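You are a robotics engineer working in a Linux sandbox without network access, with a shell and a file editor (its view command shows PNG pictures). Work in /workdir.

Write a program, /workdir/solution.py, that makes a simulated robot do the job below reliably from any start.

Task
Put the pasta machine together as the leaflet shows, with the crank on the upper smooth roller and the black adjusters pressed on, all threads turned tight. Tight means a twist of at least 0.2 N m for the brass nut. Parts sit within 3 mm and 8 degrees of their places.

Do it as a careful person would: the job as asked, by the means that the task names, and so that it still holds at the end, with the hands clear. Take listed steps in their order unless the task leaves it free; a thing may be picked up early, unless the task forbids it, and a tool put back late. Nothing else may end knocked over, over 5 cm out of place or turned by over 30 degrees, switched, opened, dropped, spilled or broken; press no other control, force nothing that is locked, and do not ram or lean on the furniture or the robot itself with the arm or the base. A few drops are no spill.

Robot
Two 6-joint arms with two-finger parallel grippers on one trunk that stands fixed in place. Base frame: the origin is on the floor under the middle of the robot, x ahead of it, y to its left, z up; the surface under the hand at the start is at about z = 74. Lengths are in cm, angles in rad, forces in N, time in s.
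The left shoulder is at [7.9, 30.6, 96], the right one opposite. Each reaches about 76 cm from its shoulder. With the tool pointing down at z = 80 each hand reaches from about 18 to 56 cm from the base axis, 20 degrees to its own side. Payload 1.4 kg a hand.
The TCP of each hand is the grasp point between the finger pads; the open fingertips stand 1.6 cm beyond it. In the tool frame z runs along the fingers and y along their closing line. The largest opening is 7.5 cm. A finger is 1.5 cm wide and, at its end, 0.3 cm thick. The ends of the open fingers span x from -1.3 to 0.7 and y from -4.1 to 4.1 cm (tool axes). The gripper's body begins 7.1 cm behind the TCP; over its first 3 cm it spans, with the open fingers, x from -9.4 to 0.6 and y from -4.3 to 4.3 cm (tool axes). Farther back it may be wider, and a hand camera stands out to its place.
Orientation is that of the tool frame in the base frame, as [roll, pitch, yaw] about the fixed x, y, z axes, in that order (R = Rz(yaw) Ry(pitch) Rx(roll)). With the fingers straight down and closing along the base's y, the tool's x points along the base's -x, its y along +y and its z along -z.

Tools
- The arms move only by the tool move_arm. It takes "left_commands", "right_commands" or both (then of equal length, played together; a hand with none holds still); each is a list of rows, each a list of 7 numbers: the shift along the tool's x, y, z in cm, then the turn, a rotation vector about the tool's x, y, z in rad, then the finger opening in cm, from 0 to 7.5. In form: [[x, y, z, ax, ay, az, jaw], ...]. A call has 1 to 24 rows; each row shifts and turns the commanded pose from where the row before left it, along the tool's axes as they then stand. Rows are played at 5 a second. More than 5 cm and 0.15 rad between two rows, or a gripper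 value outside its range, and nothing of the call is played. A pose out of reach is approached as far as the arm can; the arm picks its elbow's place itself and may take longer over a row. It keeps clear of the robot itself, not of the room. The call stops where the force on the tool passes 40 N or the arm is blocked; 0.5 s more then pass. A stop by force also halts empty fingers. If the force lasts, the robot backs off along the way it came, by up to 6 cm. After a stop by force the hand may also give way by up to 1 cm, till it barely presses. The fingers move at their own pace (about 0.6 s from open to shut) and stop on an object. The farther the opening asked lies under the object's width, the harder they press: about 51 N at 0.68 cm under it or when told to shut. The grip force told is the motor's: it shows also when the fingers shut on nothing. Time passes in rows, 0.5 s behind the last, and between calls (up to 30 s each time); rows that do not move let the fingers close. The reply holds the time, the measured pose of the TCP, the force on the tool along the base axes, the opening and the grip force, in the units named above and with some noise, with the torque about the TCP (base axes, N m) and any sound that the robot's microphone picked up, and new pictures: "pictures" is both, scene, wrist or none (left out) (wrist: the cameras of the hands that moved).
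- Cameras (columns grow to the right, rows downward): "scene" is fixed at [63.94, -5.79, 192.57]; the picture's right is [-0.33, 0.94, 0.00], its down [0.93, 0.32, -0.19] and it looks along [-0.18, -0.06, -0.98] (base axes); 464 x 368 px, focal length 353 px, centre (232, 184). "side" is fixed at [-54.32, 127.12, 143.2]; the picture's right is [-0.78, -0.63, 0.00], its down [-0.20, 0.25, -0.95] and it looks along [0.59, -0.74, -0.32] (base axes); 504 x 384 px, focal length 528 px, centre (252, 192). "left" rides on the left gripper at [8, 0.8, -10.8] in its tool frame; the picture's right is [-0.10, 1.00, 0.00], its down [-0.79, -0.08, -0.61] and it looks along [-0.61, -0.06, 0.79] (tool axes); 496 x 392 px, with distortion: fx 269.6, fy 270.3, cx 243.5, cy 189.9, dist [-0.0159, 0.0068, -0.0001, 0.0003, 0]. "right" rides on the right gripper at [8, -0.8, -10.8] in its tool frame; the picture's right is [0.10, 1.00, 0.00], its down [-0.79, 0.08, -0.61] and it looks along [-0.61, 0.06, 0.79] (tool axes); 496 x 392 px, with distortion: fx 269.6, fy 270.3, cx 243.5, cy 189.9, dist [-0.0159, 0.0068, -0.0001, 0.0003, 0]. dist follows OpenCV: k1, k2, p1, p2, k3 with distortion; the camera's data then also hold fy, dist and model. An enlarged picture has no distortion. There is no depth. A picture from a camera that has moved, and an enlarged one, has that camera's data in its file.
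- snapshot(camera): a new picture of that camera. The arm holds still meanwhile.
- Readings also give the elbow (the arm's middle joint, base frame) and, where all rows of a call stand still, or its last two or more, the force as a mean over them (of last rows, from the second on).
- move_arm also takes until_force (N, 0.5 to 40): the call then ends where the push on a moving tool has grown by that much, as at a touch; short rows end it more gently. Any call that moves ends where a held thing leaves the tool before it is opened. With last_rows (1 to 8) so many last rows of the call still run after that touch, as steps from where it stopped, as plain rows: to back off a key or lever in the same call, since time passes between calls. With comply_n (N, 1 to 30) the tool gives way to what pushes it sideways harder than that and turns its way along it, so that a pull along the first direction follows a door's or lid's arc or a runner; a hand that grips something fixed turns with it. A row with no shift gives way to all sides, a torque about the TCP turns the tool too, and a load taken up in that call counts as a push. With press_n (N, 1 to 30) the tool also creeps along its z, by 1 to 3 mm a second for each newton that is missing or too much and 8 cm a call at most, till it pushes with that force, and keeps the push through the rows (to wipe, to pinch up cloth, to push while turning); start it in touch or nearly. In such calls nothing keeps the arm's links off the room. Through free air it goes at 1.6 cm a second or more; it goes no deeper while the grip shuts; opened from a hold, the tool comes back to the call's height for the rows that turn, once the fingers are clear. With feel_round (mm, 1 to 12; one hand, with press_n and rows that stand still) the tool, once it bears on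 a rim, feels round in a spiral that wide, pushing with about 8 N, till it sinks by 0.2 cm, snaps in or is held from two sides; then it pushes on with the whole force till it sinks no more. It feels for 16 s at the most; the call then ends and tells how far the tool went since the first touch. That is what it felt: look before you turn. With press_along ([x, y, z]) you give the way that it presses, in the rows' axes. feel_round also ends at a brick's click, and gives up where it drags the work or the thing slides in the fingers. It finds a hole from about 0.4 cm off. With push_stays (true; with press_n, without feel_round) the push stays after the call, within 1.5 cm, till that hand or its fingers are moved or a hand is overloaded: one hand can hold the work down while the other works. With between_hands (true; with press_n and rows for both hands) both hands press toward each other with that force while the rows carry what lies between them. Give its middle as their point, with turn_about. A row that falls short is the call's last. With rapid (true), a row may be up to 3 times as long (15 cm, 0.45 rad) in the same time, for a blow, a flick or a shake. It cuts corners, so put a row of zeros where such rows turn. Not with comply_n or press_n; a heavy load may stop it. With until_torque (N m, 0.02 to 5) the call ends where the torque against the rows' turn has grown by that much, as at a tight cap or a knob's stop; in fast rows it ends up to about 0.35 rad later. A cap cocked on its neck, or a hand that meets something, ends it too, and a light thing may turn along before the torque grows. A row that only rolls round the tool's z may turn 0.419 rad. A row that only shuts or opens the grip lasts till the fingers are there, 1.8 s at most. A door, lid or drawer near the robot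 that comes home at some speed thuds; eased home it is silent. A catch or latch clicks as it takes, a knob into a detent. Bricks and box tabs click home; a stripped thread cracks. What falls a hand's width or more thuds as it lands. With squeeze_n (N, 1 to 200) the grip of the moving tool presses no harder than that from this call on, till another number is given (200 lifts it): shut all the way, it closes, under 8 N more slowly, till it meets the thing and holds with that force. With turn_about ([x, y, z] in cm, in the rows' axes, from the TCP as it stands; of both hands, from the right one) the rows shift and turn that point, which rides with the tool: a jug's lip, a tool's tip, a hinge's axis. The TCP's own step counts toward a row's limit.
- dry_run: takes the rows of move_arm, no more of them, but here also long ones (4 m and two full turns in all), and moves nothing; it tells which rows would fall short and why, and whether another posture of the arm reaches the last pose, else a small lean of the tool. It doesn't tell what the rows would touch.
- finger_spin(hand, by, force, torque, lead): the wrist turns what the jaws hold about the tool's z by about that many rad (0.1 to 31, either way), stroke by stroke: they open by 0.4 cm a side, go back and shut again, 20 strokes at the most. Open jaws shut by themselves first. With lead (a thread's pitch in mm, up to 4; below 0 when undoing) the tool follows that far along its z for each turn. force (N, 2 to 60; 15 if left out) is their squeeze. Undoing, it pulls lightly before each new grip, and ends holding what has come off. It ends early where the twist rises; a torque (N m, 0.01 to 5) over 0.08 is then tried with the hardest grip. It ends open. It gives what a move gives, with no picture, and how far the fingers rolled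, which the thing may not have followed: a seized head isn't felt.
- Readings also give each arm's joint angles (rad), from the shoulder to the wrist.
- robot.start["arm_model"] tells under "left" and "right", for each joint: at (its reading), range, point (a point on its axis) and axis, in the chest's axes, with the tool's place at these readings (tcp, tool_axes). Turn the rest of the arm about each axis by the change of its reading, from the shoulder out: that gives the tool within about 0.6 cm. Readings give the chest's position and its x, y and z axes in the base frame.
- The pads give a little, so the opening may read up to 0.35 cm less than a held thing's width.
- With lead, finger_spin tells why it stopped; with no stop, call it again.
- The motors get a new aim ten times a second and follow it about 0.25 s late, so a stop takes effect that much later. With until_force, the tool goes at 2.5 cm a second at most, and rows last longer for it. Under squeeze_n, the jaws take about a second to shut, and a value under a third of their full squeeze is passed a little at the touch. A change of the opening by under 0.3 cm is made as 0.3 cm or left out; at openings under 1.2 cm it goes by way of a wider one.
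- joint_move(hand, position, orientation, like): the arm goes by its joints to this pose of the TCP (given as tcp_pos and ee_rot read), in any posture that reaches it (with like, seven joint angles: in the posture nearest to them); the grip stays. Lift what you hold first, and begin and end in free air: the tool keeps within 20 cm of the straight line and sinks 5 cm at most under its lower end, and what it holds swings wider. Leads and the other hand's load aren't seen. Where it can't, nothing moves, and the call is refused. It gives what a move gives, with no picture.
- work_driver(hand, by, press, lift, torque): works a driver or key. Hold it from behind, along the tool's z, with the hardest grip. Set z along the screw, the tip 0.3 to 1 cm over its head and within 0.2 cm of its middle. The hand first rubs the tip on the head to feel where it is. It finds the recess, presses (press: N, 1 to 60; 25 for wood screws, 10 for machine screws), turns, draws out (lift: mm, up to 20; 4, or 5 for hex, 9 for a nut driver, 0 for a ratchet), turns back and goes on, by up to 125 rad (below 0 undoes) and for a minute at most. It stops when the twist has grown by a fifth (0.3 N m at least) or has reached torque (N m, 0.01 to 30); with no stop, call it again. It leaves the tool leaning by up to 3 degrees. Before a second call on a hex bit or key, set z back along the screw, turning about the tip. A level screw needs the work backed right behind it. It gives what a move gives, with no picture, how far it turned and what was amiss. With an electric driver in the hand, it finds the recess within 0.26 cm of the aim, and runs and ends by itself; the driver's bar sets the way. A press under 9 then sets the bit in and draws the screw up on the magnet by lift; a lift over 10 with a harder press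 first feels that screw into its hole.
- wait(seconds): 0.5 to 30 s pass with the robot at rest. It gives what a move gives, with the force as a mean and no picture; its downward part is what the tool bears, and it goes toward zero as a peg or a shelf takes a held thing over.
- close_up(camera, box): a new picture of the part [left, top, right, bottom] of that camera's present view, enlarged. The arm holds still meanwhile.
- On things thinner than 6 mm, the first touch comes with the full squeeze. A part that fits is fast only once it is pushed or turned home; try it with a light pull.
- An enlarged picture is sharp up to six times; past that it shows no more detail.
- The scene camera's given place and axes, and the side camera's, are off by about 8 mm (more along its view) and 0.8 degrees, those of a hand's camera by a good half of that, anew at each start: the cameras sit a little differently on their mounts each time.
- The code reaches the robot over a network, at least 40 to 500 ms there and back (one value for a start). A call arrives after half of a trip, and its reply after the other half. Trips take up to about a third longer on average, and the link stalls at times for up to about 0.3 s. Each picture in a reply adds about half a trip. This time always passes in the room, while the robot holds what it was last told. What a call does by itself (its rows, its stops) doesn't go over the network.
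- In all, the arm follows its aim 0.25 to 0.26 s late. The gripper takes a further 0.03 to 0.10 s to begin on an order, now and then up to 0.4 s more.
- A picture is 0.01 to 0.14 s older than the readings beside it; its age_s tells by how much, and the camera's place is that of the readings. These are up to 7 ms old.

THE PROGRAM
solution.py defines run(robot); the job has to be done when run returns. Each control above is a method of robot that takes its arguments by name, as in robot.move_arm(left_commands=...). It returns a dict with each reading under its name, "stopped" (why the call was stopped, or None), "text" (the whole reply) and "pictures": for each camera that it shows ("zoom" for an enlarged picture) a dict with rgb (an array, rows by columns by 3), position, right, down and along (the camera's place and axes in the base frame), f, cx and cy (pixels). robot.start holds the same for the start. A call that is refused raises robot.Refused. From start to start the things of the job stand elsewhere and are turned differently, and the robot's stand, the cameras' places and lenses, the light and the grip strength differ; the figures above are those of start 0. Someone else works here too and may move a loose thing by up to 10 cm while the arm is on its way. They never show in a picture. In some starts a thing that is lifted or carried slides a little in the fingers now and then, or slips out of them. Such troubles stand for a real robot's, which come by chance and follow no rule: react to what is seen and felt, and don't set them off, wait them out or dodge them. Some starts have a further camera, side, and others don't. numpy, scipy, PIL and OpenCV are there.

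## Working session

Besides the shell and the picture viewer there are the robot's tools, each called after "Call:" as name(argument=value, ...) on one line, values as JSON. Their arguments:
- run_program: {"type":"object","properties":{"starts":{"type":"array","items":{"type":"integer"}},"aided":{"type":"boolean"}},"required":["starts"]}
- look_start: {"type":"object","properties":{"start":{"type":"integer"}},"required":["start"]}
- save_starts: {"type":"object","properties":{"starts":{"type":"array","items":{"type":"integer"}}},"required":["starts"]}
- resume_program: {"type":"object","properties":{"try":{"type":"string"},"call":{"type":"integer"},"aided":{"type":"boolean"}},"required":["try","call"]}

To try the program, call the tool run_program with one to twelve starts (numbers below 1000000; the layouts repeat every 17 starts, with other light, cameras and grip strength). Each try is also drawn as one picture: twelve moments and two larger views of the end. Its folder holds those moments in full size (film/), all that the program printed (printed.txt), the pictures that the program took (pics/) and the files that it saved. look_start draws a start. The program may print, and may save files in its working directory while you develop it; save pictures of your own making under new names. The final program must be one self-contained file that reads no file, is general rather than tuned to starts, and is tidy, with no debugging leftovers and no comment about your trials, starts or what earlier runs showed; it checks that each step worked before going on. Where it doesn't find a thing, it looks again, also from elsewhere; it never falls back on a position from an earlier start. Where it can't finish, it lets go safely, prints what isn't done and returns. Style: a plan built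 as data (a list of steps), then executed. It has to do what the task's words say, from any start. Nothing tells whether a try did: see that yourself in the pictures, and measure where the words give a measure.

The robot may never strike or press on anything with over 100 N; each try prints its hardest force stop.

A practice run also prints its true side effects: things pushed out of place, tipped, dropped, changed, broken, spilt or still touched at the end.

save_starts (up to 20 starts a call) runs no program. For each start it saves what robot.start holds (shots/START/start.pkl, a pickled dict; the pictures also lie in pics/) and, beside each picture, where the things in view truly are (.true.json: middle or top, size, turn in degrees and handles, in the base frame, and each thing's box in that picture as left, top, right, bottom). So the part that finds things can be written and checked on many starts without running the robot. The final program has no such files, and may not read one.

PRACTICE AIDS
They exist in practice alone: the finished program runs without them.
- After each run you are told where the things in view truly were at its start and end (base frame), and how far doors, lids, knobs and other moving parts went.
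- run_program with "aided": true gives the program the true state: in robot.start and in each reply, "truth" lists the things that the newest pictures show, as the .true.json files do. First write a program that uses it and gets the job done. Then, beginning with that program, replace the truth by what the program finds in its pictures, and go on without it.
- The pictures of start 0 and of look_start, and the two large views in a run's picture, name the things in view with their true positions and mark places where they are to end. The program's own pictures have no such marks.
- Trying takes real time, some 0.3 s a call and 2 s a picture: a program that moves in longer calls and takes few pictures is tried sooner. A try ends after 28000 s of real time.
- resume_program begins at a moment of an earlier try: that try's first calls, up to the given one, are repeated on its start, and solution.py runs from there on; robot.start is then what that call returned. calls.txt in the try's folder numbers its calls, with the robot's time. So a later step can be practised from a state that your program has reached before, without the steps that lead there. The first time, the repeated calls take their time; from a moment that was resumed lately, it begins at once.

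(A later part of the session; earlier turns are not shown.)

```bash
cd /workdir; cat src/k_motion.py src/l_plan.py
```

```text
# ---------------------------------------------------------------- moving about without touching anything

def clearance(world, arm, tools, opening, solids, carried=None):
    """For each tool pose the least distance from arm, hand and carried points to table, things and the other arm."""
    tools = np.reshape(tools, (-1, 4, 4))
    centres, radii = arm.balls(tools, opening)
    if carried is not None:
        centres = np.concatenate([centres, carried @ tools[:, :3, :3].transpose(0, 2, 1) + tools[:, None, :3, 3]], 1)
        radii = np.concatenate([radii, np.full(len(carried), 0.3)])
    room = np.minimum(centres[..., 2] - world.level, SIDE_LIMIT - np.abs(centres[..., 1])) - radii
    small = radii < 2
    for chosen, within in ((small, 4.5), (~small, 8.0)):
        points = centres[:, chosen].reshape(-1, 3)
        distance = solids.distance(points, within).reshape(len(tools), -1) - radii[chosen]
        room[:, chosen] = np.minimum(room[:, chosen], distance)
    return room.min(1)


SIDE_LIMIT = 64.0


def arm_room(world, arm, tools):
    other = world.other(arm)
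    mine, radii = arm.balls(tools, arm.width)
    theirs, sizes = other.balls(other.tool, other.width)
    a, b = radii > 1.1, sizes > 1.1
    apart = np.linalg.norm(mine[:, a, None] - theirs[0, b], axis=3) - radii[a, None] - sizes[b]
    return apart.min((1, 2))


def joint_path(arm, corners, pace=1.0):
    """Joint angles row by row along straight pieces, gentle at both ends."""
    dense = np.vstack([np.linspace(a, b, 12, endpoint=False) for a, b in zip(corners, corners[1:])] + [corners[-1]])
    poses = [arm.kin.forward(q) for q in dense]
    rows = np.cumsum([0] + [max(d / 3.6, a / 0.125, 1e-9) for d, a in map(gap, poses, poses[1:])]) / pace
    ease = np.array([0.25, 0.85])
    marks = np.concatenate([ease, np.linspace(0.85, rows[-1] - 0.85, math.ceil(rows[-1] - 1.7) + 1)[1:-1], rows[-1] - ease[::-1], rows[-1:]]) \
        if rows[-1] > 2.2 else rows[-1] * np.array([0.15, 0.5, 0.85, 1])
    return np.stack([np.interp(marks, rows, column) for column in dense.T], 1)


def route(world, arm, goal, opening):
    """Corners in joint space of a way to the goal that keeps clear of everything, or None."""
    start, end = arm.q, arm.kin.solve(goal)[0][0]
    solids = world.obstacles()
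    carried = apply(arm.grasp, arm.held.shape.outline) if arm.held else None
    room = lambda tools: np.minimum(clearance(world, arm, tools, opening, solids, carried), arm_room(world, arm, tools) - 2)
    ends = np.array([arm.tool, goal])
    slack = room(ends) - 0.25

    def drawn_off(q, back, height):
        T = arm.kin.forward(q) @ shift(z=-back)
        straight, margin, _ = arm.kin.solve(np.array([moved(T, (0, 0, height)), T]))
        if margin[0] > 0.03 or margin[1] < 0:
            return np.clip(straight[0], *arm.kin.limits.T)
        return straight[1] - np.eye(6)[1] * height / max(30.0, np.linalg.norm(T[:2, 3] - arm.kin.root[:2]))

    def is_clear(a, b):
        count = 2 + int(np.abs(b - a) @ (50, 50, 40, 25, 20, 10) / 2.0)
        tools = np.array([arm.kin.forward(q) for q in np.linspace(a, b, min(count, 45))])
        away = np.linalg.norm(tools[:, None, :3, 3] - ends[:, :3, 3], axis=2)
        return (room(tools) >= np.minimum(2.0, (slack + 0.08 * away).min(1))).all()

    def ways_out(q):
        """Lists of corners that lead from an end of the way into open air, each with its length."""
        ways = []
        for back in (0, 3, 7):
            way = [q, drawn_off(q, back, 0)][:1 + bool(back)]
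            if len(way) == 1 or is_clear(*way):
                ways.append((1.5 * back, way))
                for height in (4, 8, 13, 19, 26):
                    way = way + [drawn_off(q, back, height)]
                    if not is_clear(*way[-2:]):
                        break
                    ways.append((1.5 * back + height, way))
        return ways

    if is_clear(start, end):
        return [start, end]
    pairs = sorted(itertools.product(ways_out(start), ways_out(end)), key=lambda pair: pair[0][0] + pair[1][0])
    for (_, out), (_, back) in pairs[1:25] + pairs[25::5]:
        if is_clear(out[-1], back[-1]):
            return out + back[::-1]
    middle = arm.kin.solve(tool_pose(arm.kin.root + (26, 0, 8), 0, 0.3))[0][0]
    halves = []
    for q in (start, end):
        via = np.concatenate([q[:1], middle[1:]])
        halves.append(next((way + [via] for _, way in sorted(ways_out(q), key=lambda item: item[0]) if is_clear(way[-1], via)), None))
    return halves[0] + halves[1][::-1] if all(halves) and is_clear(halves[0][-1], halves[1][-1]) else None


def travel(world, arm, goal, opening=None, rest=1):
    """Takes the hand to a pose through free air; the other arm makes way if it has to."""
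    opening = arm.jaw if opening is None else opening
    wide = arm.width if arm.held else max(opening, arm.width)
    corners = route(world, arm, goal, wide)
    if corners is None and not is_parked(world.other(arm)):
        park(world, world.other(arm))
        corners = route(world, arm, goal, wide)
    if corners is None:
        raise Trouble(f"the {arm.hand} arm finds no free way")
    arm.jaw = float(min(opening, WIDEST))
    if not arm.follow(joint_path(arm, corners), rest=rest):
        raise Trouble(f"the {arm.hand} arm was stopped on its way")
    if arm.adrift:
        arm.anchor()


def parking_poses(arm):
    """Poses with the hand drawn in high beside its shoulder."""
    outward = -arm.kin.side
    return [tool_pose(arm.kin.root + (radius * math.cos(a), outward * radius * math.sin(a), 4), outward * a, 0.1)
            for a, radius in ((0.2, 18), (0.7, 18), (-0.5, 18), (-1.0, 16), (-1.45, 15))]


def is_parked(arm):
    return gap(arm.tool, parking_poses(arm)[0])[0] < 3


def park(world, arm):
    if not is_parked(arm):
        corners = route(world, arm, parking_poses(arm)[0], arm.width)
        if corners is None or not arm.follow(joint_path(arm, corners)):
            raise Trouble(f"the {arm.hand} arm cannot draw back")


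def clear_the_view(world, choice=0):
    """Parks both arms where they hide least of the table from the scene camera."""
    view = world.expected_view()
    area = world.work_area(view) & ~world.work_area(view, 22)
    for arm in world.arms.values():
        poses = parking_poses(arm)
        hidden = [(world.arm_mask(view, [(arm, T)]) & area).sum() + 30 * k for k, T in enumerate(poses)]
        travel(world, arm, poses[np.argsort(hidden)[choice % len(poses)]])


def viewing_poses(world, arm, target, count, near=20, far=36):
    """Random tool poses, well clear of everything, from which the hand's camera sees the target."""
    random = np.random.default_rng(int(arm.reply["time"]))
    sight, tools = arm.mount[:3, :3] @ unit((0, -0.3, 1)), []
    towards = math.atan2(*(target - arm.kin.root)[1::-1])
    for _ in range(count):
        R = tool_pose((0, 0, 0), towards + random.uniform(-1.7, 1.7), random.uniform(-0.7, 0.9), random.uniform(-0.7, 0.7))[:3, :3]
        if (R @ sight)[2] < -0.5:
            tools.append(pose(target - random.uniform(near, far) * R @ sight - R @ arm.mount[:3, 3], R))
    tools = np.array(tools)
    q, margin, _ = arm.kin.solve(tools)
    tools = tools[(margin > 0.15) & (np.abs(q[:, 4] - QUARTER) < 1.0) & (tools[:, 2, 3] > world.level + 14)]
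    return tools[np.minimum(clearance(world, arm, tools, arm.width, world.obstacles()), arm_room(world, arm, tools) - 3) > 2.9] if len(tools) else tools


def look_at_machine(world, arm):
    view = world.close_up(arm, apply(world.machine, BASE.shape.corners), 1.0 + 3 * world.calibration.doubt(arm))
    return world.place_machine(arm, view)


def confirm_machine(world, arm):
    if not look_at_machine(world, arm):
        raise Trouble("the machine is not where it was")


def look_from_elsewhere(world, arm, target):
    """Takes the hand to a nearby pose from which its camera has a free view of a point from another side."""
    tools = viewing_poses(world, arm, target, 400, 16, 26)
    eyes = (tools @ arm.mount)[:, :3, 3]
    sides = np.array([unit(eye - target) @ unit(arm.camera[:3, 3] - target) for eye in eyes])
    costs = np.abs(arm.kin.solve(tools)[0] - arm.q).max(1) + 3 * (sides > 0.9) - 2 * (eyes[:, 2] - target[2]) / 20
    travel(world, arm, tools[costs.argmin()], rest=2)


def calibrate(world, arm, looks):
    """Looks at the machine from the poses that tell most about the arm's errors."""
    calibration = world.calibration
    park(world, world.other(arm))
    tools = list(viewing_poses(world, arm, apply(world.machine, (-1.8, 0, 3)), 500))
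    good = 0
    for _ in range(2 * looks):
        def worth(T):
            q = arm.kin.solve(T)[0][0]
            rows = calibration.hand_rows(arm.hand, arm.kin, q, arm.kin.holding_torque(q), T @ arm.mount)
            return np.linalg.slogdet(calibration.expect(rows) + spread(0.05, 0.1))[1] - 0.5 * np.abs(q - arm.q).max()
        if good == looks or not tools:
            break
        travel(world, arm, tools.pop(int(np.argmax([worth(T) for T in tools]))), rest=2)
        good += look_at_machine(world, arm)
    if good < looks - 1:
        raise Trouble(f"the {arm.hand} hand's camera does not make out the machine")
# ---------------------------------------------------------------- choosing hands, grips and places to regrip

STAND_OFF, RELEASE = 4.5, 0.6


class Station:
    """A place of a part, the way by which it comes or leaves, and what each hand's grips cost there.

    With a holder, the only grip is the one that this arm has on the part."""

    def __init__(self, world, thing, T, way=(0, 0, 2.5), final=False, most_lean=math.pi, holder=None, fee=0.0):
        kind = thing.kind
        self.world, self.thing, self.way, self.final, self.fee = world, thing, np.array(way, float), final, fee
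        self.grips = [Grip(inv(holder.grasp), holder.width, 0.0, holder.gripped.poor, None)] if holder else kind.grips
        self.poses = T @ kind.twins[::max(1, len(kind.twins) // 36)]
        self.tools = self.poses[:, None] @ np.array([g.T for g in self.grips])
        flat = self.tools.reshape(-1, 4, 4)
        lean = np.arccos(np.clip(-flat[:, :3, 2] @ unit(way), -1, 1))
        self.openings = np.array([g.width + (RELEASE if final else g.slack) for g in self.grips])
        openings = np.tile(self.openings, len(self.poses))
        self.costs = np.full((2, len(flat)), np.inf)
        for h, arm in enumerate(world.arms.values()):
            chosen, margin = np.flatnonzero((flat[:, 2, 2] < 0.1) & (lean < most_lean) & (holder in (None, arm))), np.inf
            chosen = chosen[arm.lowest(flat[chosen], openings[chosen]) > world.level + 0.05]
            for stage in (np.eye(4), shift(z=-STAND_OFF), None):
                tools = flat[chosen] + pose(way) - np.eye(4) if stage is None else flat[chosen] @ stage
                q, here, _ = arm.kin.solve(tools)
                margin = np.minimum(margin, here)
                good = margin > 0.02
                chosen, margin, q = chosen[good], margin[good], q[good]
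            stretch = np.maximum(0, 1.15 - q[:, 2]) ** 2 * (40 if final else 10)
            self.costs[h, chosen] = 0.35 / (margin + 0.02) + 0.6 * (q[:, 4] - QUARTER) ** 2 + 0.6 * lean[chosen] ** 2 + stretch
        self.costs = self.costs.reshape(2, *self.tools.shape[:2]) + [np.inf if final and g.poor else 0 for g in self.grips]
        self.checked = np.zeros(self.costs.shape, bool)

    @property
    def best(self):
        """The cost of each hand and grip, with the part in its handiest turn."""
        return self.costs.min(1).ravel()

    def check(self, solids, entries):
        """Adds the price of tight room, or rules out what would touch something, for (hand, twin, grip) entries."""
        for h, opening in {(h, self.openings[g]) for h, _, g in entries}:
            t, g = np.array([(t, g) for hand, t, g in entries if hand == h and self.openings[g] == opening]).T
            tools, arm = self.tools[t, g], self.world.arms[HANDS[h]]
            room = clearance(self.world, arm, tools, opening, solids)
            free = np.flatnonzero(room > 0.03)
            for share in (0.25, 0.6, 1.0) * bool(len(free)):
                backed, lifted = tools[free] @ shift(z=-share * STAND_OFF), tools[free] + pose(share * self.way) - np.eye(4)
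                room[free] = np.minimum.reduce([room[free], clearance(self.world, arm, backed, opening, solids),
                                                clearance(self.world, arm, lifted, opening - RELEASE, solids)])
            self.costs[h, t, g] += np.where(room > 0.03, 0.6 / (np.maximum(room, 0) + 0.1), np.inf)
            self.checked[h, t, g] = True

    def confirm(self, solids, column):
        """Checks one hand and grip; tells whether that had been done before."""
        h, g = divmod(column, len(self.grips))
        if self.checked[h, self.costs[h, :, g].argmin(), g]:
            return True
        open_ones = np.argwhere(np.isfinite(self.costs) & ~self.checked)
        order = np.argsort(self.costs[tuple(open_ones.T)] - 100 * ((open_ones[:, 0] == h) & (open_ones[:, 2] == g)))
        self.check(solids, open_ones[order[:40]].tolist())
        return False

    def is_open(self, solids):
        """Whether any grip works here."""
        while np.isfinite(self.best.min()):
            if self.confirm(solids, self.best.argmin()):
                return True
        return False

    def choice(self, column):
        """The arm, the part's pose and the grip."""
        h, g = divmod(column, len(self.grips))
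        return self.world.arms[HANDS[h]], self.poses[self.costs[h, :, g].argmin()], self.grips[g]


class Floor:
    """For each point of the table, how far it is from all that stands there and from the table's edge."""

    CELL, ORIGIN, SIZE = 0.5, np.array([10.0, -70.0]), (160, 280)

    def __init__(self, world, placed, reserved=()):
        free = cv2.fillConvexPoly(np.zeros(self.SIZE, np.uint8), self.cells(world.outline)[:, ::-1], 1)
        for points in [apply(T, hull) for shape, T in placed for hull in shape.hulls] + list(reserved):
            cv2.fillConvexPoly(free, cv2.convexHull(self.cells(points)[:, ::-1]), 0)
        self.free = ndimage.distance_transform_edt(free) * self.CELL

    def cells(self, points):
        return np.round((points[..., :2] - self.ORIGIN) / self.CELL).astype(np.int32)

    def room(self, points):
        cells = np.clip(self.cells(points), 0, np.array(self.SIZE) - 1)
        return self.free[cells[..., 0], cells[..., 1]]


def free_spots(world, thing, spared=(), **options):
    """Stations on free patches of the table, in each way of resting and in many headings."""
    floor = Floor(world, world.placed([thing]), world.reserved() + list(spared))
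    grid = np.array([(x, y, 0) for x in np.arange(23, 60, 1.5) for y in np.arange(-48, 48.1, 1.5)])
    areas = np.digitize(grid[:, 1], (-25, -10, 10, 25)) + 5 * (grid[:, 0] > 42)
    reach = np.min([np.linalg.norm(grid[:, :2] - arm.kin.root[:2], axis=1) for arm in world.arms.values()], 0)
    spots = []
    for rest in thing.kind.rests:
        for yaw in np.arange(max(1, round(rest.turns / DEG / 30))) * 30 * DEG:
            T = turn(EZ, yaw) @ rest.down
            T = moved(T, (*-apply(T, thing.shape.centre)[:2], world.level))
            room = floor.room(grid[:, None] + apply(T, thing.shape.outline)).min(1)
            fees = np.where(room > 1.6, 4 / np.minimum(room + 1e-3, 6) + 0.03 * np.abs(reach - 38), np.inf)
            for area in range(10):
                k = np.where(areas == area, fees, np.inf).argmin()
                if areas[k] == area and np.isfinite(fees[k]):
                    spots.append(Station(world, thing, moved(T, grid[k]), fee=fees[k] + rest.fee, **options))
    return spots


def cheapest_chain(start, spots, goals, solids, hop=5.0):
    """Hops (from, column, to) that take a part from the start to a goal, by way of spots on the table if need be."""
    prices = np.tile([g.cost for g in start.grips], 2)
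    stations = spots + goals
    table = np.array([s.best for s in stations])
    fees = np.array([s.fee for s in stations]) + hop
    for _ in range(400):
        leave, trail, best = (start.best + prices)[None], [], (np.inf, None)
        for _ in range(4 if spots else 1):
            origin, cheapest = leave.argmin(0), leave.min(0)
            arrive = table + cheapest + fees[:, None]
            trail.append((origin, arrive.argmin(1)))
            total = arrive.min(1)
            k = len(spots) + total[len(spots):].argmin()
            if total[k] < best[0]:
                best = (total[k], k, len(trail))
            leave = total[:len(spots), None] + table[:len(spots)] + prices
        if best[1] is None:
            return None
        chain, k = [], best[1]
        for depth in reversed(range(best[2])):
            column = trail[depth][1][k]
            before = trail[depth][0][column]
            chain.insert(0, (stations[before] if depth else start, column, stations[k]))
            k = before
        sure = [s.confirm(solids, column) for a, column, b in chain for s in (a, b)]
        if all(sure):
            return chain
        for _, _, s in chain:
            table[stations.index(s)] = s.best
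    return None


def plan_move(world, thing, goals, spared=()):
    """The hops for a loose thing; goals of None stands for any free spot."""
    solids = world.obstacles([thing])
    start = Station(world, thing, thing.T)
    if not start.is_open(solids):
        return None
    if goals is None:
        return cheapest_chain(start, [], free_spots(world, thing, spared), solids)
    return cheapest_chain(start, [], goals, solids) or cheapest_chain(start, free_spots(world, thing), goals, solids)


def handiest(stations, solids):
    """The part's pose at the cheapest open one of these stations, or None."""
    while stations:
        station = min(stations, key=lambda s: s.best.min() + s.fee)
        if not np.isfinite(station.best.min()):
            break
        if station.confirm(solids, station.best.argmin()):
            return station.choice(station.best.argmin())[1]
    return None


def blocker_of(world, thing):
    """A part that keeps the hands from this one, or None."""
    near = sorted((t for t in world.loose() if t is not thing and t.kind.grips), key=lambda t: np.linalg.norm(t.centre - thing.centre))
    is_open = lambda t, gone: Station(world, t, t.T).is_open(world.obstacles([t, *gone]))
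    for count in (1, 2, 3):
        for group in itertools.combinations(near[:5], count):
            if is_open(thing, group):
                return next((t for t in group if is_open(t, ())), None)
    return None
```

```bash
cd /workdir; cat src/i_arm.py src/m_handle.py
```

```text
# ---------------------------------------------------------------- the arms

FIN_Z = (-4.8, -4.0, -3.0, -2.0, -1.0, 0.0, 1.6)
FIN_BACK = (-8.6, -6.4, -4.9, -3.8, -2.9, -2.0, -0.6)
FIN_THICK = (2.9, 2.4, 1.9, 1.35, 0.85, 0.5, 0.3)
FIN_FRONT, WIDEST = 0.65, 7.5


def finger_balls():
    """Balls (x, y, z, radius) that fill one finger, with its inner face at y = 0."""
    balls = []
    for z in (1.45, 0.95, 0.35, -0.35, -1.15, -2.05, -3.05, -4.2):
        radius = np.interp(z, FIN_Z, FIN_THICK) / 2
        front, back = FIN_FRONT - radius, np.interp(z, FIN_Z, FIN_BACK) + radius
        balls += [(x, radius, z, radius) for x in np.linspace(back, front, 1 + math.ceil((front - back) / max(0.6, 1.5 * radius)))]
    return np.array(balls)


FINGER = finger_balls()
PALM = np.array([(x, y, -7.2, 1.45) for x in np.linspace(-8.3, -0.6, 5) for y in np.linspace(-3.2, 3.2, 4)]
                + [(-4.4, 0, -10.5, 3.3), (-4.4, 0, -13.5, 3.4), (-4.4, 0, -16.6, 3.9)] + [(x, 0, -12.3, 1.0) for x in (0, 2, 4, 6)])


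def hand_shape(opening):
    """The gripper as it hides things from its own camera."""
    s = Shape().block((-9.4, 0.6), (-4.4, 4.4), (-8.3, -6.1))
    levels = (1.7, 0.8, 0.0, -1.0, -2.0, -3.0, -4.0, -6.2)
    for front, rear in zip(levels, levels[1:]):
        for side in (-1, 1):
            across = side * (opening / 2 - 0.08), side * (opening / 2 + np.interp(rear, FIN_Z, FIN_THICK) + 0.1)
            s.block((np.interp(rear, FIN_Z, FIN_BACK), FIN_FRONT + 0.1), across, (rear, front))
    return s.finish()


class Friction:
    """Learns how far each joint's command has to lead it, from the lead that is left when the joint stops."""

    LOCAL = np.array([1.5, 2.5, 2.5, 2.5, 2.0, 2.0]) * 1e-3

    def __init__(self):
        base, per_load = np.array([6, 9, 8, 19, 15, 14]) * 1e-3, np.array([0, 1.7, 1.6, 4, 4, 0]) * 1e-3
        self.terms = np.stack([base, per_load, *np.zeros((3, 6))], 1)
        self.P = np.array([np.diag(np.square([0.3 * b, 0.3 * p, 0.5 * p, l, l])) for b, p, l in zip(base, per_load, self.LOCAL)])
        self.posture = np.zeros(6)

    @staticmethod
    def features(way, torque):
        return np.stack([way, way * np.abs(torque), torque, way, np.ones(6)], 1)

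    def lead(self, way, torque):
        return (self.terms * self.features(way, torque)).sum(1)

    def learn(self, q, way, torque, lead):
        keep = np.ones(5)
        keep[3:] = math.exp(-0.03 - np.linalg.norm(q - self.posture) / 0.6)
        self.posture, self.terms = q, self.terms * keep
        self.P = self.P * np.outer(keep, keep) + np.eye(5) * (1 - keep ** 2) * self.LOCAL[:, None, None] ** 2
        surprise = lead - self.lead(way, torque)
        for j, row in enumerate(self.features(way, torque)):
            if way[j]:
                pull = self.P[j] @ row
                total = row @ pull + 0.8e-3 ** 2
                total = max(total, surprise[j] ** 2 / 16)
                self.terms[j] += pull * surprise[j] / total
                self.P[j] -= np.outer(pull, pull) / total


class Arm:
    """One arm: where it truly is, and commands that take it to true poses in spite of friction."""

    def __init__(self, robot, hand, calibration):
        self.robot, self.hand, self.calibration = robot, hand, calibration
        self.kin, self.friction = Kinematics(robot.start, hand), Friction()
        self.command = read_pose(robot.start, hand)
        self.lens = robot.start["pictures"][hand]
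        self.stated_mount = inv(self.command) @ camera_pose(self.lens)
        self.jaw, self.load, self.adrift, self.heard = WIDEST, 0.0, True, ""
        self.held, self.hold, self.gripped = None, None, None
        self.note(robot.start)

    def note(self, reply):
        """Takes in the readings of a reply; pose and joint readings together are steadier than either."""
        q, T = read_joints(reply, self.hand), read_pose(reply, self.hand)
        weights = np.repeat([1 / 0.01, 1 / 1e-3], 3)
        J = self.kin.jacobian(q, T[:3, 3]) * weights[:, None]
        self.read = q + np.linalg.solve(J.T @ J + np.eye(6) / 0.4e-3 ** 2, J.T @ (weights * offset_of(T, self.kin.forward(q))))
        self.width, self.reply = reply[self.hand + "_grip_width"], reply
        self.aim = self.kin.solve(self.command)[0][0]
        self.torque = self.kin.holding_torque(self.read) + STIFFNESS * (self.aim - self.read)

    @property
    def q(self):
        return self.read + self.calibration.error(self.hand, self.torque)

    @property
    def tool(self):
        return self.kin.forward(self.q)

    @property
    def mount(self):
        return self.calibration.mount(self.hand, self.stated_mount)

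    @property
    def camera(self):
        return self.tool @ self.mount

    @property
    def grasp(self):
        """The held thing's pose in the tool frame."""
        return self.mount @ self.hold

    def hand_balls(self, opening):
        right = FINGER + (0, opening / 2, 0, 0)
        return np.vstack([right, right * (1, -1, 1, 1), PALM, (8.5, self.stated_mount[1, 3], -11.8, 1.55)])

    def lowest(self, tools, openings):
        """The height of the hand's lowest point at each of these tool poses."""
        balls = self.hand_balls(0)
        heights = tools[:, 2, :3] @ balls[:, :3].T - balls[:, 3]
        fingers = heights[:, :2 * len(FINGER)].min(1) - np.abs(tools[:, 2, 1]) * openings / 2
        return tools[:, 2, 3] + np.minimum(fingers, heights[:, 2 * len(FINGER):].min(1))

    def balls(self, tools, opening):
        """Centres (n, balls, 3) and radii of the balls that fill hand and arm at these tool poses."""
        tools, own = np.reshape(tools, (-1, 4, 4)), self.hand_balls(opening)
        elbow, wrist, centre = np.moveaxis(self.kin.solve(tools)[2], 1, 0)
        links = [a + s * (b - a) for a, b in ((self.kin.root + 0 * elbow, elbow), (elbow, wrist)) for s in np.linspace(0.2, 1, 5)]
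        links = np.stack(links + [(wrist + centre) / 2], 1)
        hand = own[:, :3] @ tools[:, :3, :3].transpose(0, 2, 1) + tools[:, None, :3, 3]
        return np.concatenate([hand, links], 1), np.concatenate([own[:, 3], np.full(links.shape[1], 4.8)])

    def torque_for(self, q, force, point=None):
        """Joint torques with which the hand pushes with this force (N) at a point of the tool frame."""
        at = apply(self.kin.forward(q), (0, 0, 0) if point is None else point)
        return self.kin.jacobian(q, at)[:3].T @ force / 100

    def aims(self, path, force=(0, 0, 0), point=None):
        """Commanded joint angles that make the true ones follow a path, and the way each joint is last driven."""
        stuck, way, aims = self.q, np.zeros(6), []
        for q in path:
            driven = np.abs(q - stuck) > 0.0008
            way = np.where(driven, np.sign(q - stuck), way)
            stuck = np.where(driven, q, stuck)
            own = self.kin.holding_torque(q)
            extra = self.torque_for(q, EZ * self.load) + self.torque_for(q, np.array(force, float), point)
            lead = self.friction.lead(way, own + extra) + extra / STIFFNESS
            aims.append(stuck - self.calibration.error(self.hand, own + STIFFNESS * lead) + lead)
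        return aims, way

    def rows(self, aims):
        """Rows that lead the commanded pose through these joint angles."""
        rows = []
        for q in aims:
            start, goal = self.command, self.kin.forward(np.clip(q, *self.kin.limits.T))
            distance, angle = gap(start, goal)
            count = math.ceil(max(distance / 4.9, angle / 0.147, 1e-6))
            for k in range(count):
                after = between(start, goal, (k + 1) / count)
                step = inv(self.command) @ after
                rows.append([*step[:3, 3].tolist(), *rotvec(step).tolist(), self.jaw])
                self.command = after
        return rows

    def still(self, count):
        return [[0, 0, 0, 0, 0, 0, self.jaw]] * count

    def halted(self, reply):
        """After a stop, or a move that the robot steered itself, the command starts afresh at the read pose."""
        self.command, self.adrift = read_pose(reply, self.hand), True
        self.note(reply)

    def play(self, rows, **options):
        for first in range(0, len(rows), 24):
            reply = self.robot.move_arm(**{self.hand + "_commands": rows[first:first + 24]}, **options)
            self.heard += str(reply.get("heard", ""))
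            if reply["stopped"]:
                trace("stopped", self.hand, reply["stopped"])
                self.halted(reply)
                return False
        self.note(reply)
        return True

    def anchor(self):
        """Sets the commanded pose to a known one; needs free air."""
        T = self.command
        reply = self.robot.joint_move(hand=self.hand, position=T[:3, 3].tolist(),
                                      orientation=Rotation.from_matrix(T[:3, :3]).as_euler("xyz").tolist())
        self.adrift = False
        self.note(reply)

    def follow(self, path, free=True, rest=1, force=(0, 0, 0), point=None):
        """Moves along true joint angles; in free air the outcome teaches the friction model."""
        aims, way = self.aims(path, force, point)
        before = self.q
        done = self.play(self.rows(aims) + self.still(rest))
        if done and free and not self.adrift:
            extra = self.torque_for(self.read, EZ * self.load)
            own = self.kin.holding_torque(self.read) + extra
            lead = self.aim - self.read - extra / STIFFNESS
            record("friction", self.hand, self.read, way, own, lead, self.friction.lead(way, own), self.q - before, path[-1] - self.q, len(path), rest)
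            self.friction.learn(self.read, way, own, lead)
        return done

    def line(self, goal, step, start=None):
        start = self.tool if start is None else start
        distance, angle = gap(start, goal)
        count = math.ceil(max(distance, 25 * angle, 0.01) / step)
        shares = np.arange(1, count + 1) / count
        if count > 1:
            shares = np.concatenate([[0.25 / count], shares[:-1], [1 - 0.3 / count, 1]])
        return list(self.kin.solve(np.array([between(start, goal, s) for s in shares]))[0])

    def glide(self, goal, step=1.5, **options):
        return self.follow(self.line(goal, step), **options)

    def miss(self, goal, point=(0, 0, 0)):
        """From a point of the tool frame to where it would be at the goal."""
        return apply(goal, point) - apply(self.tool, point)

    def reach(self, goal, tolerance, point=(0, 0, 0), tries=3, step=1.0):
        """Glides to a pose through free air, and again while a point of the tool misses its place by too much."""
        for _ in range(tries):
            if not self.glide(goal, step):
                raise Trouble(f"the {self.hand} hand met something")
            record("reach", self.hand, self.miss(goal, point))
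            if np.linalg.norm(self.miss(goal, point)) < tolerance:
                break

    def relax(self):
        """Brings the command back to where the arm is, so that it presses on nothing."""
        self.play(self.rows([(self.aim + self.read) / 2, self.read]))

    def grip(self, opening, **options):
        self.jaw = float(np.clip(opening, 0, WIDEST))
        return self.play(self.still(2), **options)


def play_together(rows):
    """Plays rows for both arms at once."""
    length = max(map(len, rows.values())) + 2
    rows = {arm: own + arm.still(length - len(own)) for arm, own in rows.items()}
    for first in range(0, length, 24):
        robot = next(iter(rows)).robot
        reply = robot.move_arm(**{arm.hand + "_commands": own[first:first + 24] for arm, own in rows.items()})
        if reply["stopped"]:
            break
    for arm in rows:
        (arm.halted if reply["stopped"] else arm.note)(reply)
    return not reply["stopped"]
# ---------------------------------------------------------------- picking up and putting down

def look_at_held(world, arm, grasps=None, freedom=1.0, view=None):
    """Finds how the held thing sits in the fingers, searching more widely if it has slid."""
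    view = view or world.close_up(arm, apply(arm.tool @ arm.grasp, arm.held.shape.corners), 1.5)
    poses, fits = [arm.tool @ grasp for grasp in grasps or [arm.grasp]], []
    for scale in (freedom, 3.0):
        cov = spread(scale * np.array([0.25, 0.1, 0.25]), scale * np.array([2.0, 4.0, 2.0]), arm.tool)
        fits.append(world.sight_held(arm, view, poses, cov, arm.tool[:3, 3]))
        if fits[0].support > 0.62:
            break
    best = fits[-1] if fits[-1].support > fits[0].support + 0.06 else fits[0]
    if best.support > 0.35:
        arm.hold = inv(view.T) @ best.T
    return best.support


def close_fingers(arm, width):
    jaws = [width + 0.25, width - 0.2, 0.0, 0.0] if width > 1.2 else [0.0, 0.0]
    arm.jaw = 0.0
    arm.play([[0, 0, 0, 0, 0, 0, min(jaw, WIDEST)] for jaw in jaws])


def pick(world, arm, thing, T, grip):
    """Takes a loose thing; gives False, with the hand still empty, if it lies so differently that another grip is due."""
    kind, planned = thing.kind, T @ grip.T
    travel(world, arm, planned @ shift(z=-STAND_OFF), grip.width + grip.slack, rest=2)
    if not world.sight_thing(arm, thing):
        world.forget(thing)
        world.refuted.append((kind, thing.centre))
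        raise Trouble(f"the {kind.name} is not where it was")
    T = kind.twin_nearest(thing.T, T)
    tool = T @ grip.T
    distance, angle = gap(tool, planned)
    room = clearance(world, arm, tool, grip.width + grip.slack, world.obstacles([thing]))[0]
    trace("pick", arm.hand, kind.name, "off %.2f %.1f room %.2f margin %.2f" % (distance, angle / DEG, room, arm.kin.margin(tool)[0]))
    if distance > 1.5 or angle > 12 * DEG or arm.kin.margin(tool)[0] < 0 or room < -0.1:
        return False
    arm.reach(tool @ shift(z=-2.2), 0.25)
    arm.reach(tool, 0.2, tries=2)
    slip = inv(arm.tool) @ tool
    slip = pose(slip[:3, 3] * (1, 0, 1), rot(rotvec(slip) * EY))
    close_fingers(arm, grip.width)
    if arm.width < max(0.25, 0.6 * grip.width - 0.2) or arm.width > grip.width + 1.0:
        let_go(world, arm, grip.width + grip.slack + 0.5)
        raise Trouble(f"the fingers missed the {kind.name}")
    grasps = [slip @ inv(grip.settled), slip @ inv(grip.T)]
    arm.held, arm.hold, arm.load, arm.gripped = thing, inv(arm.mount) @ grasps[0], kind.weight, grip
    arm.glide(moved(arm.tool, (0, 0, 2.8)), 0.9, rest=2)
    check_hold(world, arm)
    if look_at_held(world, arm, grasps[:1 + grip.poor]) < 0.4:
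        trace("POOR VIEW OF HELD")
    return True


class Slipped(Trouble):
    """A part has left the fingers."""


def check_hold(world, arm):
    if arm.held and arm.width < 0.25:
        thing, arm.held, arm.load = arm.held, None, 0.0
        world.forget(thing)
        raise Slipped(f"the {thing.kind.name} slipped out of the fingers")


def let_go(world, arm, opening):
    """Takes the strain off the arm, opens the fingers and draws them straight back."""
    arm.relax()
    arm.held, arm.load = None, 0.0
    arm.grip(opening)
    arm.glide(arm.tool @ shift(z=-STAND_OFF), 1.2, free=False)


def put_down(world, arm, T):
    """Stands the held thing on the table, at T or a twin of it."""
    thing = arm.held
    tools = T @ thing.kind.twins @ inv(arm.grasp)
    room = np.minimum(arm.kin.margin(tools), 0.3) - 0.1 * np.arccos(-tools[:, 2, 2].clip(-1, 1))
    tool = thing.kind.twin_nearest(T, T) @ inv(arm.grasp) if arm.kin.margin(T @ inv(arm.grasp))[0] > 0.02 else tools[room.argmax()]
    travel(world, arm, moved(tool, (0, 0, 2.5)))
    check_hold(world, arm)
    look_at_held(world, arm, freedom=0.5)
    tool = thing.kind.twin_nearest(T, tool @ arm.grasp) @ inv(arm.grasp)
    arm.glide(moved(tool, (0, 0, 0.5)), 1.0)
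    arm.load = 0.0
    arm.glide(moved(tool, (0, 0, -0.45)), 0.35, free=False, rest=2)
    landed = arm.tool @ arm.grasp
    trace("put", thing.kind.name, landed[:3, 3] - T[:3, 3])
    thing.T, thing.cov = moved(landed, (0, 0, world.level - apply(landed, thing.shape.corners)[:, 2].min())), spread((0.2, 0.2, 0.1), 2)
    let_go(world, arm, arm.width + 1.0)


def put_away(world, arm):
    """Stands the held thing on any free spot."""
    T = handiest(free_spots(world, arm.held, holder=arm), world.obstacles())
    if T is None:
        raise Trouble(f"there is no place to put the {arm.held.kind.name}")
    put_down(world, use(world, arm), T)


def use(world, arm):
    """Gets the other arm out of the way."""
    park(world, world.other(arm))
    return arm


def set_aside(world, thing, spared=()):
    """Moves a loose part to a free spot within easy reach, after any that are in the way."""
    for _ in range(6):
        chain = plan_move(world, thing, None, spared)
        if chain is None:
            make_room(world, [thing])
            continue
        start, column, spot = chain[0]
        arm, T, grip = start.choice(column)
        if pick(world, use(world, arm), thing, T, grip):
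            return put_down(world, arm, spot.choice(column)[1])
    raise Trouble(f"no grip works for the {thing.kind.name}")


def make_room(world, things):
    """Takes away a part that keeps the hands from one of these."""
    for thing in things:
        blocker = blocker_of(world, thing)
        if blocker:
            return set_aside(world, blocker, [thing.centre + [(x, y, 0) for x in (-16, 8) for y in (-12, 12)]])
    raise Trouble(f"no hand can get at the {things[0].kind.name}")
```

```bash
cd /workdir; cat src/m_seat.py
```

```text
# ---------------------------------------------------------------- seating a part in the machine

class Seat:
    """Where a part belongs in the machine's frame, and the straight way in.

    gates are the heights over the seat at which the part can catch, rest is the height to which it sinks by itself,
    shy is an offset that keeps it off its neighbours till the last gate, push lists the forces that send it home,
    and rolls are the turns about the way in with which it is put on."""

    def __init__(self, name, kind, T, gates, out=EZ, rest=0.0, shy=(0, 0, 0), most_lean=math.pi, push=(), rolls=(0.0,)):
        self.name, self.kind, self.T, self.gates, self.out = name, kind, T, gates, out
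        self.rest, self.shy, self.most_lean, self.push = rest, np.array(shy, float), most_lean, push
        self.entries = [T @ turn(out, roll) for roll in rolls]

    def stations(self, world, thing, holder=None):
        way = world.machine[:3, :3] @ self.out * (self.gates[0] + HOVER)
        most_lean = self.most_lean + 8 * DEG * bool(holder)
        return [Station(world, thing, world.machine @ T, way, True, most_lean, holder) for T in self.entries]


HOVER = 1.2
PROBES = [0.065 * math.sqrt(max(0, k - 2)) * np.array([math.cos(2.4 * k), math.sin(2.4 * k)]) for k in range(30)]


def fetch(world, seat):
    """Gets a part for this seat into a hand that can seat it, regripping on the table if need be."""
    for arm in world.arms.values():
        if arm.held:
            look_at_held(world, arm)
            T = handiest(seat.stations(world, arm.held, arm), world.obstacles()) if arm.held.kind is seat.kind else None
            if T is not None:
                return use(world, arm), T
            put_away(world, arm)
    for _ in range(10):
        things, options = sorted(world.loose(seat.kind), key=lambda t: t.score < 0.6), []
        if not things:
            raise Trouble(f"no {seat.kind.name} is in sight")
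        for thing in things:
            chain = plan_move(world, thing, seat.stations(world, thing))
            if chain:
                options.append((len(chain), len(options), thing, chain))
                if len(chain) == 1:
                    break
        if not options:
            make_room(world, things)
            continue
        _, _, thing, chain = min(options)
        start, column, station = chain[0]
        arm, T, grip = start.choice(column)
        if pick(world, use(world, arm), thing, T, grip):
            if station.final:
                return arm, station.choice(column)[1]
            put_down(world, arm, station.choice(column)[1])
    raise Trouble(f"no grip works for the {seat.kind.name}")


class Seating:
    """A held part on its way into a seat."""

    def __init__(self, world, arm, seat, T):
        self.world, self.arm, self.seat, self.thing = world, arm, seat, arm.held
        wanted = inv(world.machine) @ T
        self.T = min((seat.kind.twin_nearest(entry, wanted) for entry in seat.entries), key=lambda entry: gap(entry, wanted)[1])
        self.hold, self.width = arm.hold, arm.width
        self.across = np.array([axis for axis in np.eye(3) if not axis @ seat.out])
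        self.target, self.bias = np.zeros(3), np.zeros(3)

    def tool(self, height, aside=(0, 0, 0), twist=0.0):
        """The tool's pose with the part at this height over its seat."""
        T = nudge(self.T, np.concatenate([height * self.seat.out + aside, twist * self.seat.out]))
        return self.world.machine @ T @ inv(self.arm.grasp)

    @property
    def place(self):
        """The offset of the part's tip from its seat, in the machine's axes."""
        return (inv(self.world.machine) @ self.arm.tool @ self.arm.grasp)[:3, 3] - self.T[:3, 3]

    @property
    def height(self):
        return self.place @ self.seat.out

    @property
    def aside(self):
        return self.place - self.height * self.seat.out

    @property
    def tilt(self):
        return rotvec(inv(self.world.machine) @ self.arm.tool @ self.arm.grasp @ inv(self.T))

    def picture(self):
        """A picture of the part and its seat, already used to place the machine."""
        world, arm = self.world, self.arm
        around = apply(world.machine, self.T[:3, 3] + np.array([(x, y, z) for x in (-4, 4) for y in (-6, 6) for z in (-3, 2)]))
        view = world.close_up(arm, np.vstack([apply(arm.tool @ arm.grasp, arm.held.shape.corners), around]), 1.0)
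        if not world.place_machine(arm, view):
            confirm_machine(world, arm)
            view.T = arm.camera
        return view

    def fit_part(self, view, offset, along, sideways):
        """Fits the part near this offset from its seat, with given doubts along its way in and across it."""
        world, arm = self.world, self.arm
        T = arm.tool @ arm.grasp
        T = pose(apply(world.machine, self.T[:3, 3] + offset), T[:3, :3])
        cov = spread(np.where(self.seat.out, along, sideways), 1.5, world.machine)
        return world.sight_held(arm, view, [T], cov, T[:3, 3])

    def look_in_touch(self, gate):
        """A part that rests on a gate is at a known height, which leaves no doubt about its distance from the camera."""
        view = self.picture()
        ray = unit(self.place + self.T[:3, 3] - apply(inv(self.world.machine), view.T[:3, 3]))
        slope = ray @ self.seat.out
        offset = self.place + ray * (gate - self.height) * slope / (slope ** 2 + 0.03)
        body = self.fit_part(view, offset, 0.05 + 0.01 * self.seat.kind.shape.radius, 0.2)
        if body.support > 0.45:
            self.arm.hold = inv(view.T) @ body.T
        trace("  in touch", self.place, self.tilt / DEG)

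    def move(self, heights, aside, twist=0.0, step=0.6, **options):
        path, start = [], self.arm.tool
        for height in np.atleast_1d(heights):
            path += self.arm.line(self.tool(height, aside, twist), step, start)
            start = self.tool(height, aside, twist)
        done = self.arm.follow(path, **{"free": False, **options})
        check_hold(self.world, self.arm)
        trace("  move", np.array(heights), aside, "%.1f" % (twist / DEG), "->", self.place, self.tilt / DEG, self.arm.reply[self.arm.hand + "_wrist_force"])
        return done

    def approach(self):
        travel(self.world, self.arm, self.tool(self.seat.gates[0] + HOVER, self.seat.shy), rest=2)
        check_hold(self.world, self.arm)
        look_at_held(self.world, self.arm, freedom=0.5, view=self.picture())
        tools = np.array([self.tool(self.seat.rest), self.tool(self.seat.gates[0])])
        room = clearance(self.world, self.arm, tools, self.arm.width, self.world.obstacles())
        trace("approach room", room, self.arm.kin.margin(tools), self.place, self.tilt / DEG)
        if room.min() < -0.25 or self.arm.kin.margin(tools).min() < -0.01:
            raise Trouble(f"{self.seat.name} has shifted too far in the fingers")
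        if np.linalg.norm(self.aside - self.seat.shy) > 0.6 or np.linalg.norm(self.tilt) > 5 * DEG:
            self.move(self.seat.gates[0] + HOVER, self.seat.shy, free=True, rest=2)
            look_at_held(self.world, self.arm, freedom=0.5, view=self.picture())
        self.hold, self.arm.heard = self.arm.hold, ""

    def is_past(self, gate):
        floor = max(g for g in (*self.seat.gates, self.seat.rest) if g < gate)
        return self.height < gate - min(0.55 * (gate - floor), 0.7)

    def tap(self, gate, count):
        """Sets the part down lightly on a gate, each time at another place round the believed one."""
        first = gate == self.seat.gates[0]
        on_rod = not first and self.seat.kind in (FRAME, BAR)
        aside, twist = (np.zeros(3), PROBES[count][0] / 6) if on_rod else (PROBES[count] @ self.across, 0.0)
        if count and first:
            self.bias = np.clip(self.bias + 0.5 * (self.aside - self.target), -0.3, 0.3)
        self.target, aside = aside, aside - self.bias * first
        if count:
            self.move(gate + (1.0 if first else 0.75), aside, twist, free=first)
        self.sink_to(gate + 0.7, self.seat.shy)
        self.move([gate + 0.3, gate - 1.2][int(self.height < gate + 0.3):], aside, twist, 0.45)

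    def sink_to(self, height, aside):
        while self.height > height + 0.6:
            before = self.height
            self.move(max(height, before - 3.5), aside, step=0.9)
            if self.height > before - 0.2:
                self.move(before - 2.5, self.aside / 2, step=0.5)
                if self.height > before - 0.3:
                    raise Trouble(f"{self.seat.name} jams")

    def insert(self):
        """Takes the part home, or else back out."""
        try:
            self.feed()
        except Trouble:
            if self.arm.held:
                self.withdraw()
            raise

    def feed(self):
        taps = dict.fromkeys(self.seat.gates, 0)
        while not self.is_past(self.seat.gates[-1]):
            gate = next(gate for gate in taps if not self.is_past(gate))
            if taps[gate] == len(PROBES):
                raise Trouble(f"{self.seat.name} does not go in")
            self.tap(gate, taps[gate])
            if not self.is_past(gate) and (taps[gate] < 3 or taps[gate] % 3 == 0):
                self.look_in_touch(gate if abs(self.height - gate) < 0.45 else self.height)
            taps[gate] += 1
        self.sink_to(self.seat.rest + 0.3, self.aside / 2)
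        self.arm.load = 0.0
        self.move(self.seat.rest - 1.2, self.aside / 2, step=0.45)
        point, way = self.arm.grasp[:3, 3], -self.world.machine[:3, :3] @ self.seat.out
        self.thing.snapped = press(self.arm, self.tool(self.height - 0.2, self.aside / 2), way, point, self.seat.push)

    def withdraw(self):
        self.arm.relax()
        self.arm.load = self.seat.kind.weight
        self.move(max(self.height, self.seat.gates[0] + 2 * HOVER), self.aside, step=0.9)

    def release(self):
        self.thing.seat = self.seat.kind.twin_nearest(self.seat.T, self.T)
        self.world.filled[self.seat] = self.thing
        if self.thing not in self.world.things:
            self.world.things.append(self.thing)
        let_go(self.world, self.arm, self.width + RELEASE + 0.1)

    def take_again(self, height):
        """Grips the part anew where it has caught on its way in."""
        world, arm, thing = self.world, self.arm, self.thing
        arm.hold, thing.seat = self.hold, moved(thing.seat, height * self.seat.out)
        travel(world, arm, self.tool(height) @ shift(z=-STAND_OFF), self.width + RELEASE + 0.1, rest=2)
        confirm_machine(world, arm)
        arm.reach(self.tool(height), 0.2, tries=2)
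        close_fingers(arm, self.width)
        arm.held, thing.seat = world.filled.pop(self.seat), None
        check_hold(world, arm)
        look_at_held(world, arm, freedom=0.5, view=self.picture())


def measure(world, arm, thing, out=EZ, heights=(0.0,)):
    """How far a hand's camera shows a part out of its seat, and how well the picture bears that out."""
    poses = [world.machine @ moved(thing.seat, height * out) for height in heights]
    view = world.close_up(arm, apply(poses[0], thing.shape.corners), 4.0)
    rows = world.calibration.hand_rows(arm.hand, arm.kin, arm.q, arm.torque, view.T)
    camera = Unknown(view.T, world.calibration.expect(rows) + spread(0.1, 0.2))
    others = [Body(shape, P) for shape, P in world.built([thing])] + world.riders(arm, camera)
    fit([(view, camera)], others + [Body(thing.shape, poses[0], matched=False)], (16, 12, 8, 5, 3, 2))
    cov = spread(np.where(out, 0.3, 0.04), np.where(out * (thing.kind is CRANK), 5.0, 1.0), world.machine)
    body = None
    for T in poses:
        if body is None or body.support < 0.7:
            other = locate(view, thing.shape, T, cov, T[:3, 3], [(b.shape, b.T) for b in others])
            body = other if body is None or other.support > body.support + 0.05 else body
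    offset = (inv(world.machine) @ body.T - thing.seat)[:3, 3]
    trace("measure", thing.kind.name, "support %.2f seen %d" % (body.support, body.seen), offset, world.machine[:3, :3].T @ body.where.offset[3:] / DEG)
    snap("measure", view, others + [body])
    return offset @ out, body.support


def height_in(world, arm, seat, heights, first_look=0):
    """How far the part stands out of its seat, seen from here or else from other sides."""
    thing = world.filled[seat]
    for looks in range(first_look, first_look + 3):
        if looks:
            look_from_elsewhere(world, arm, apply(world.machine @ thing.seat, thing.shape.centre))
            confirm_machine(world, arm)
        height, support = measure(world, arm, thing, seat.out, heights)
        if support > 0.5:
            return height
    world.forget(thing)
    raise Trouble(f"{seat.name} is not in its place")


def install(world, seat):
    """Fetches a part, puts it into its seat and looks whether it is home."""
    heights = (seat.rest, *seat.gates[-2:])
    is_home = lambda height: height < seat.rest + 0.25 or seat.kind in (NUT, ADJUSTER, CRANK)
    if seat in world.filled:
        if not is_home(height_in(world, use(world, nearest_arm(world, seat)), seat, heights, first_look=1)):
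            raise Trouble(f"{seat.name} is stuck on its way in")
        return
    arm, T = fetch(world, seat)
    seating = Seating(world, arm, seat, T)
    for attempt in range(3):
        try:
            if not attempt:
                seating.approach()
            seating.insert()
        except Slipped:
            print(f"{seat.name} has left the fingers")
            if np.linalg.norm(seating.aside) > 3:
                raise
        seating.release()
        height = height_in(world, arm, seat, heights)
        if is_home(height):
            return
        seating.take_again(height)
    seating.withdraw()
    raise Trouble(f"{seat.name} does not go home")


def nearest_arm(world, seat):
    return min(world.arms.values(), key=lambda arm: np.linalg.norm(arm.tool[:3, 3] - apply(world.machine, seat.T[:3, 3])))


ENDS = (("guard", -ROD), ("crank", ROD))
SEATS = ([Seat(f"the side frame at the {end} end", FRAME, shift(x, 0, 1.2), (12.0, 0.62)) for end, x in ENDS]
         + [Seat(f"the {tier} {kind.name}", kind, shift(0, y, z), (11.8 - z,))
            for tier, z in (("lower", 5.5), ("upper", 8.1)) for kind, y in ((SMOOTH, 3.5), (RIBBED, -3.5))]
         + [Seat(f"the {side} slide block at the {end} end", BLOCK, shift(x, y, 8.7), (2.1, 1.1))
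            for side, y in (("rear", 3.5), ("front", -3.5)) for end, x in ENDS]
         + [Seat(f"the top bar at the {end} end", BAR, shift(x, 0, 10.8), (2.4, 0.6)) for end, x in ENDS]
         + [Seat(f"the brass nut at the {end} end", NUT, shift(x, 0, 11.95), (1.25,), rest=0.67, most_lean=2 * DEG) for end, x in ENDS]
         + [Seat("the gear guard", GUARD, shift(-11.3, 0, 1.2), (10.8, 0.62), shy=(-0.3, 0, 0))]
         + [Seat(f"the adjuster at the {end} end", ADJUSTER, shift(x, 3.5, 12.0), (1.0,), most_lean=2 * DEG, push=(5, 10, 15, 20, 24))
            for end, x in ENDS]
         + [Seat("the crank", CRANK, shift(9.1, 3.5, 8.1), (2.1,), out=EX, push=(4,), rolls=(QUARTER, -QUARTER))])
```

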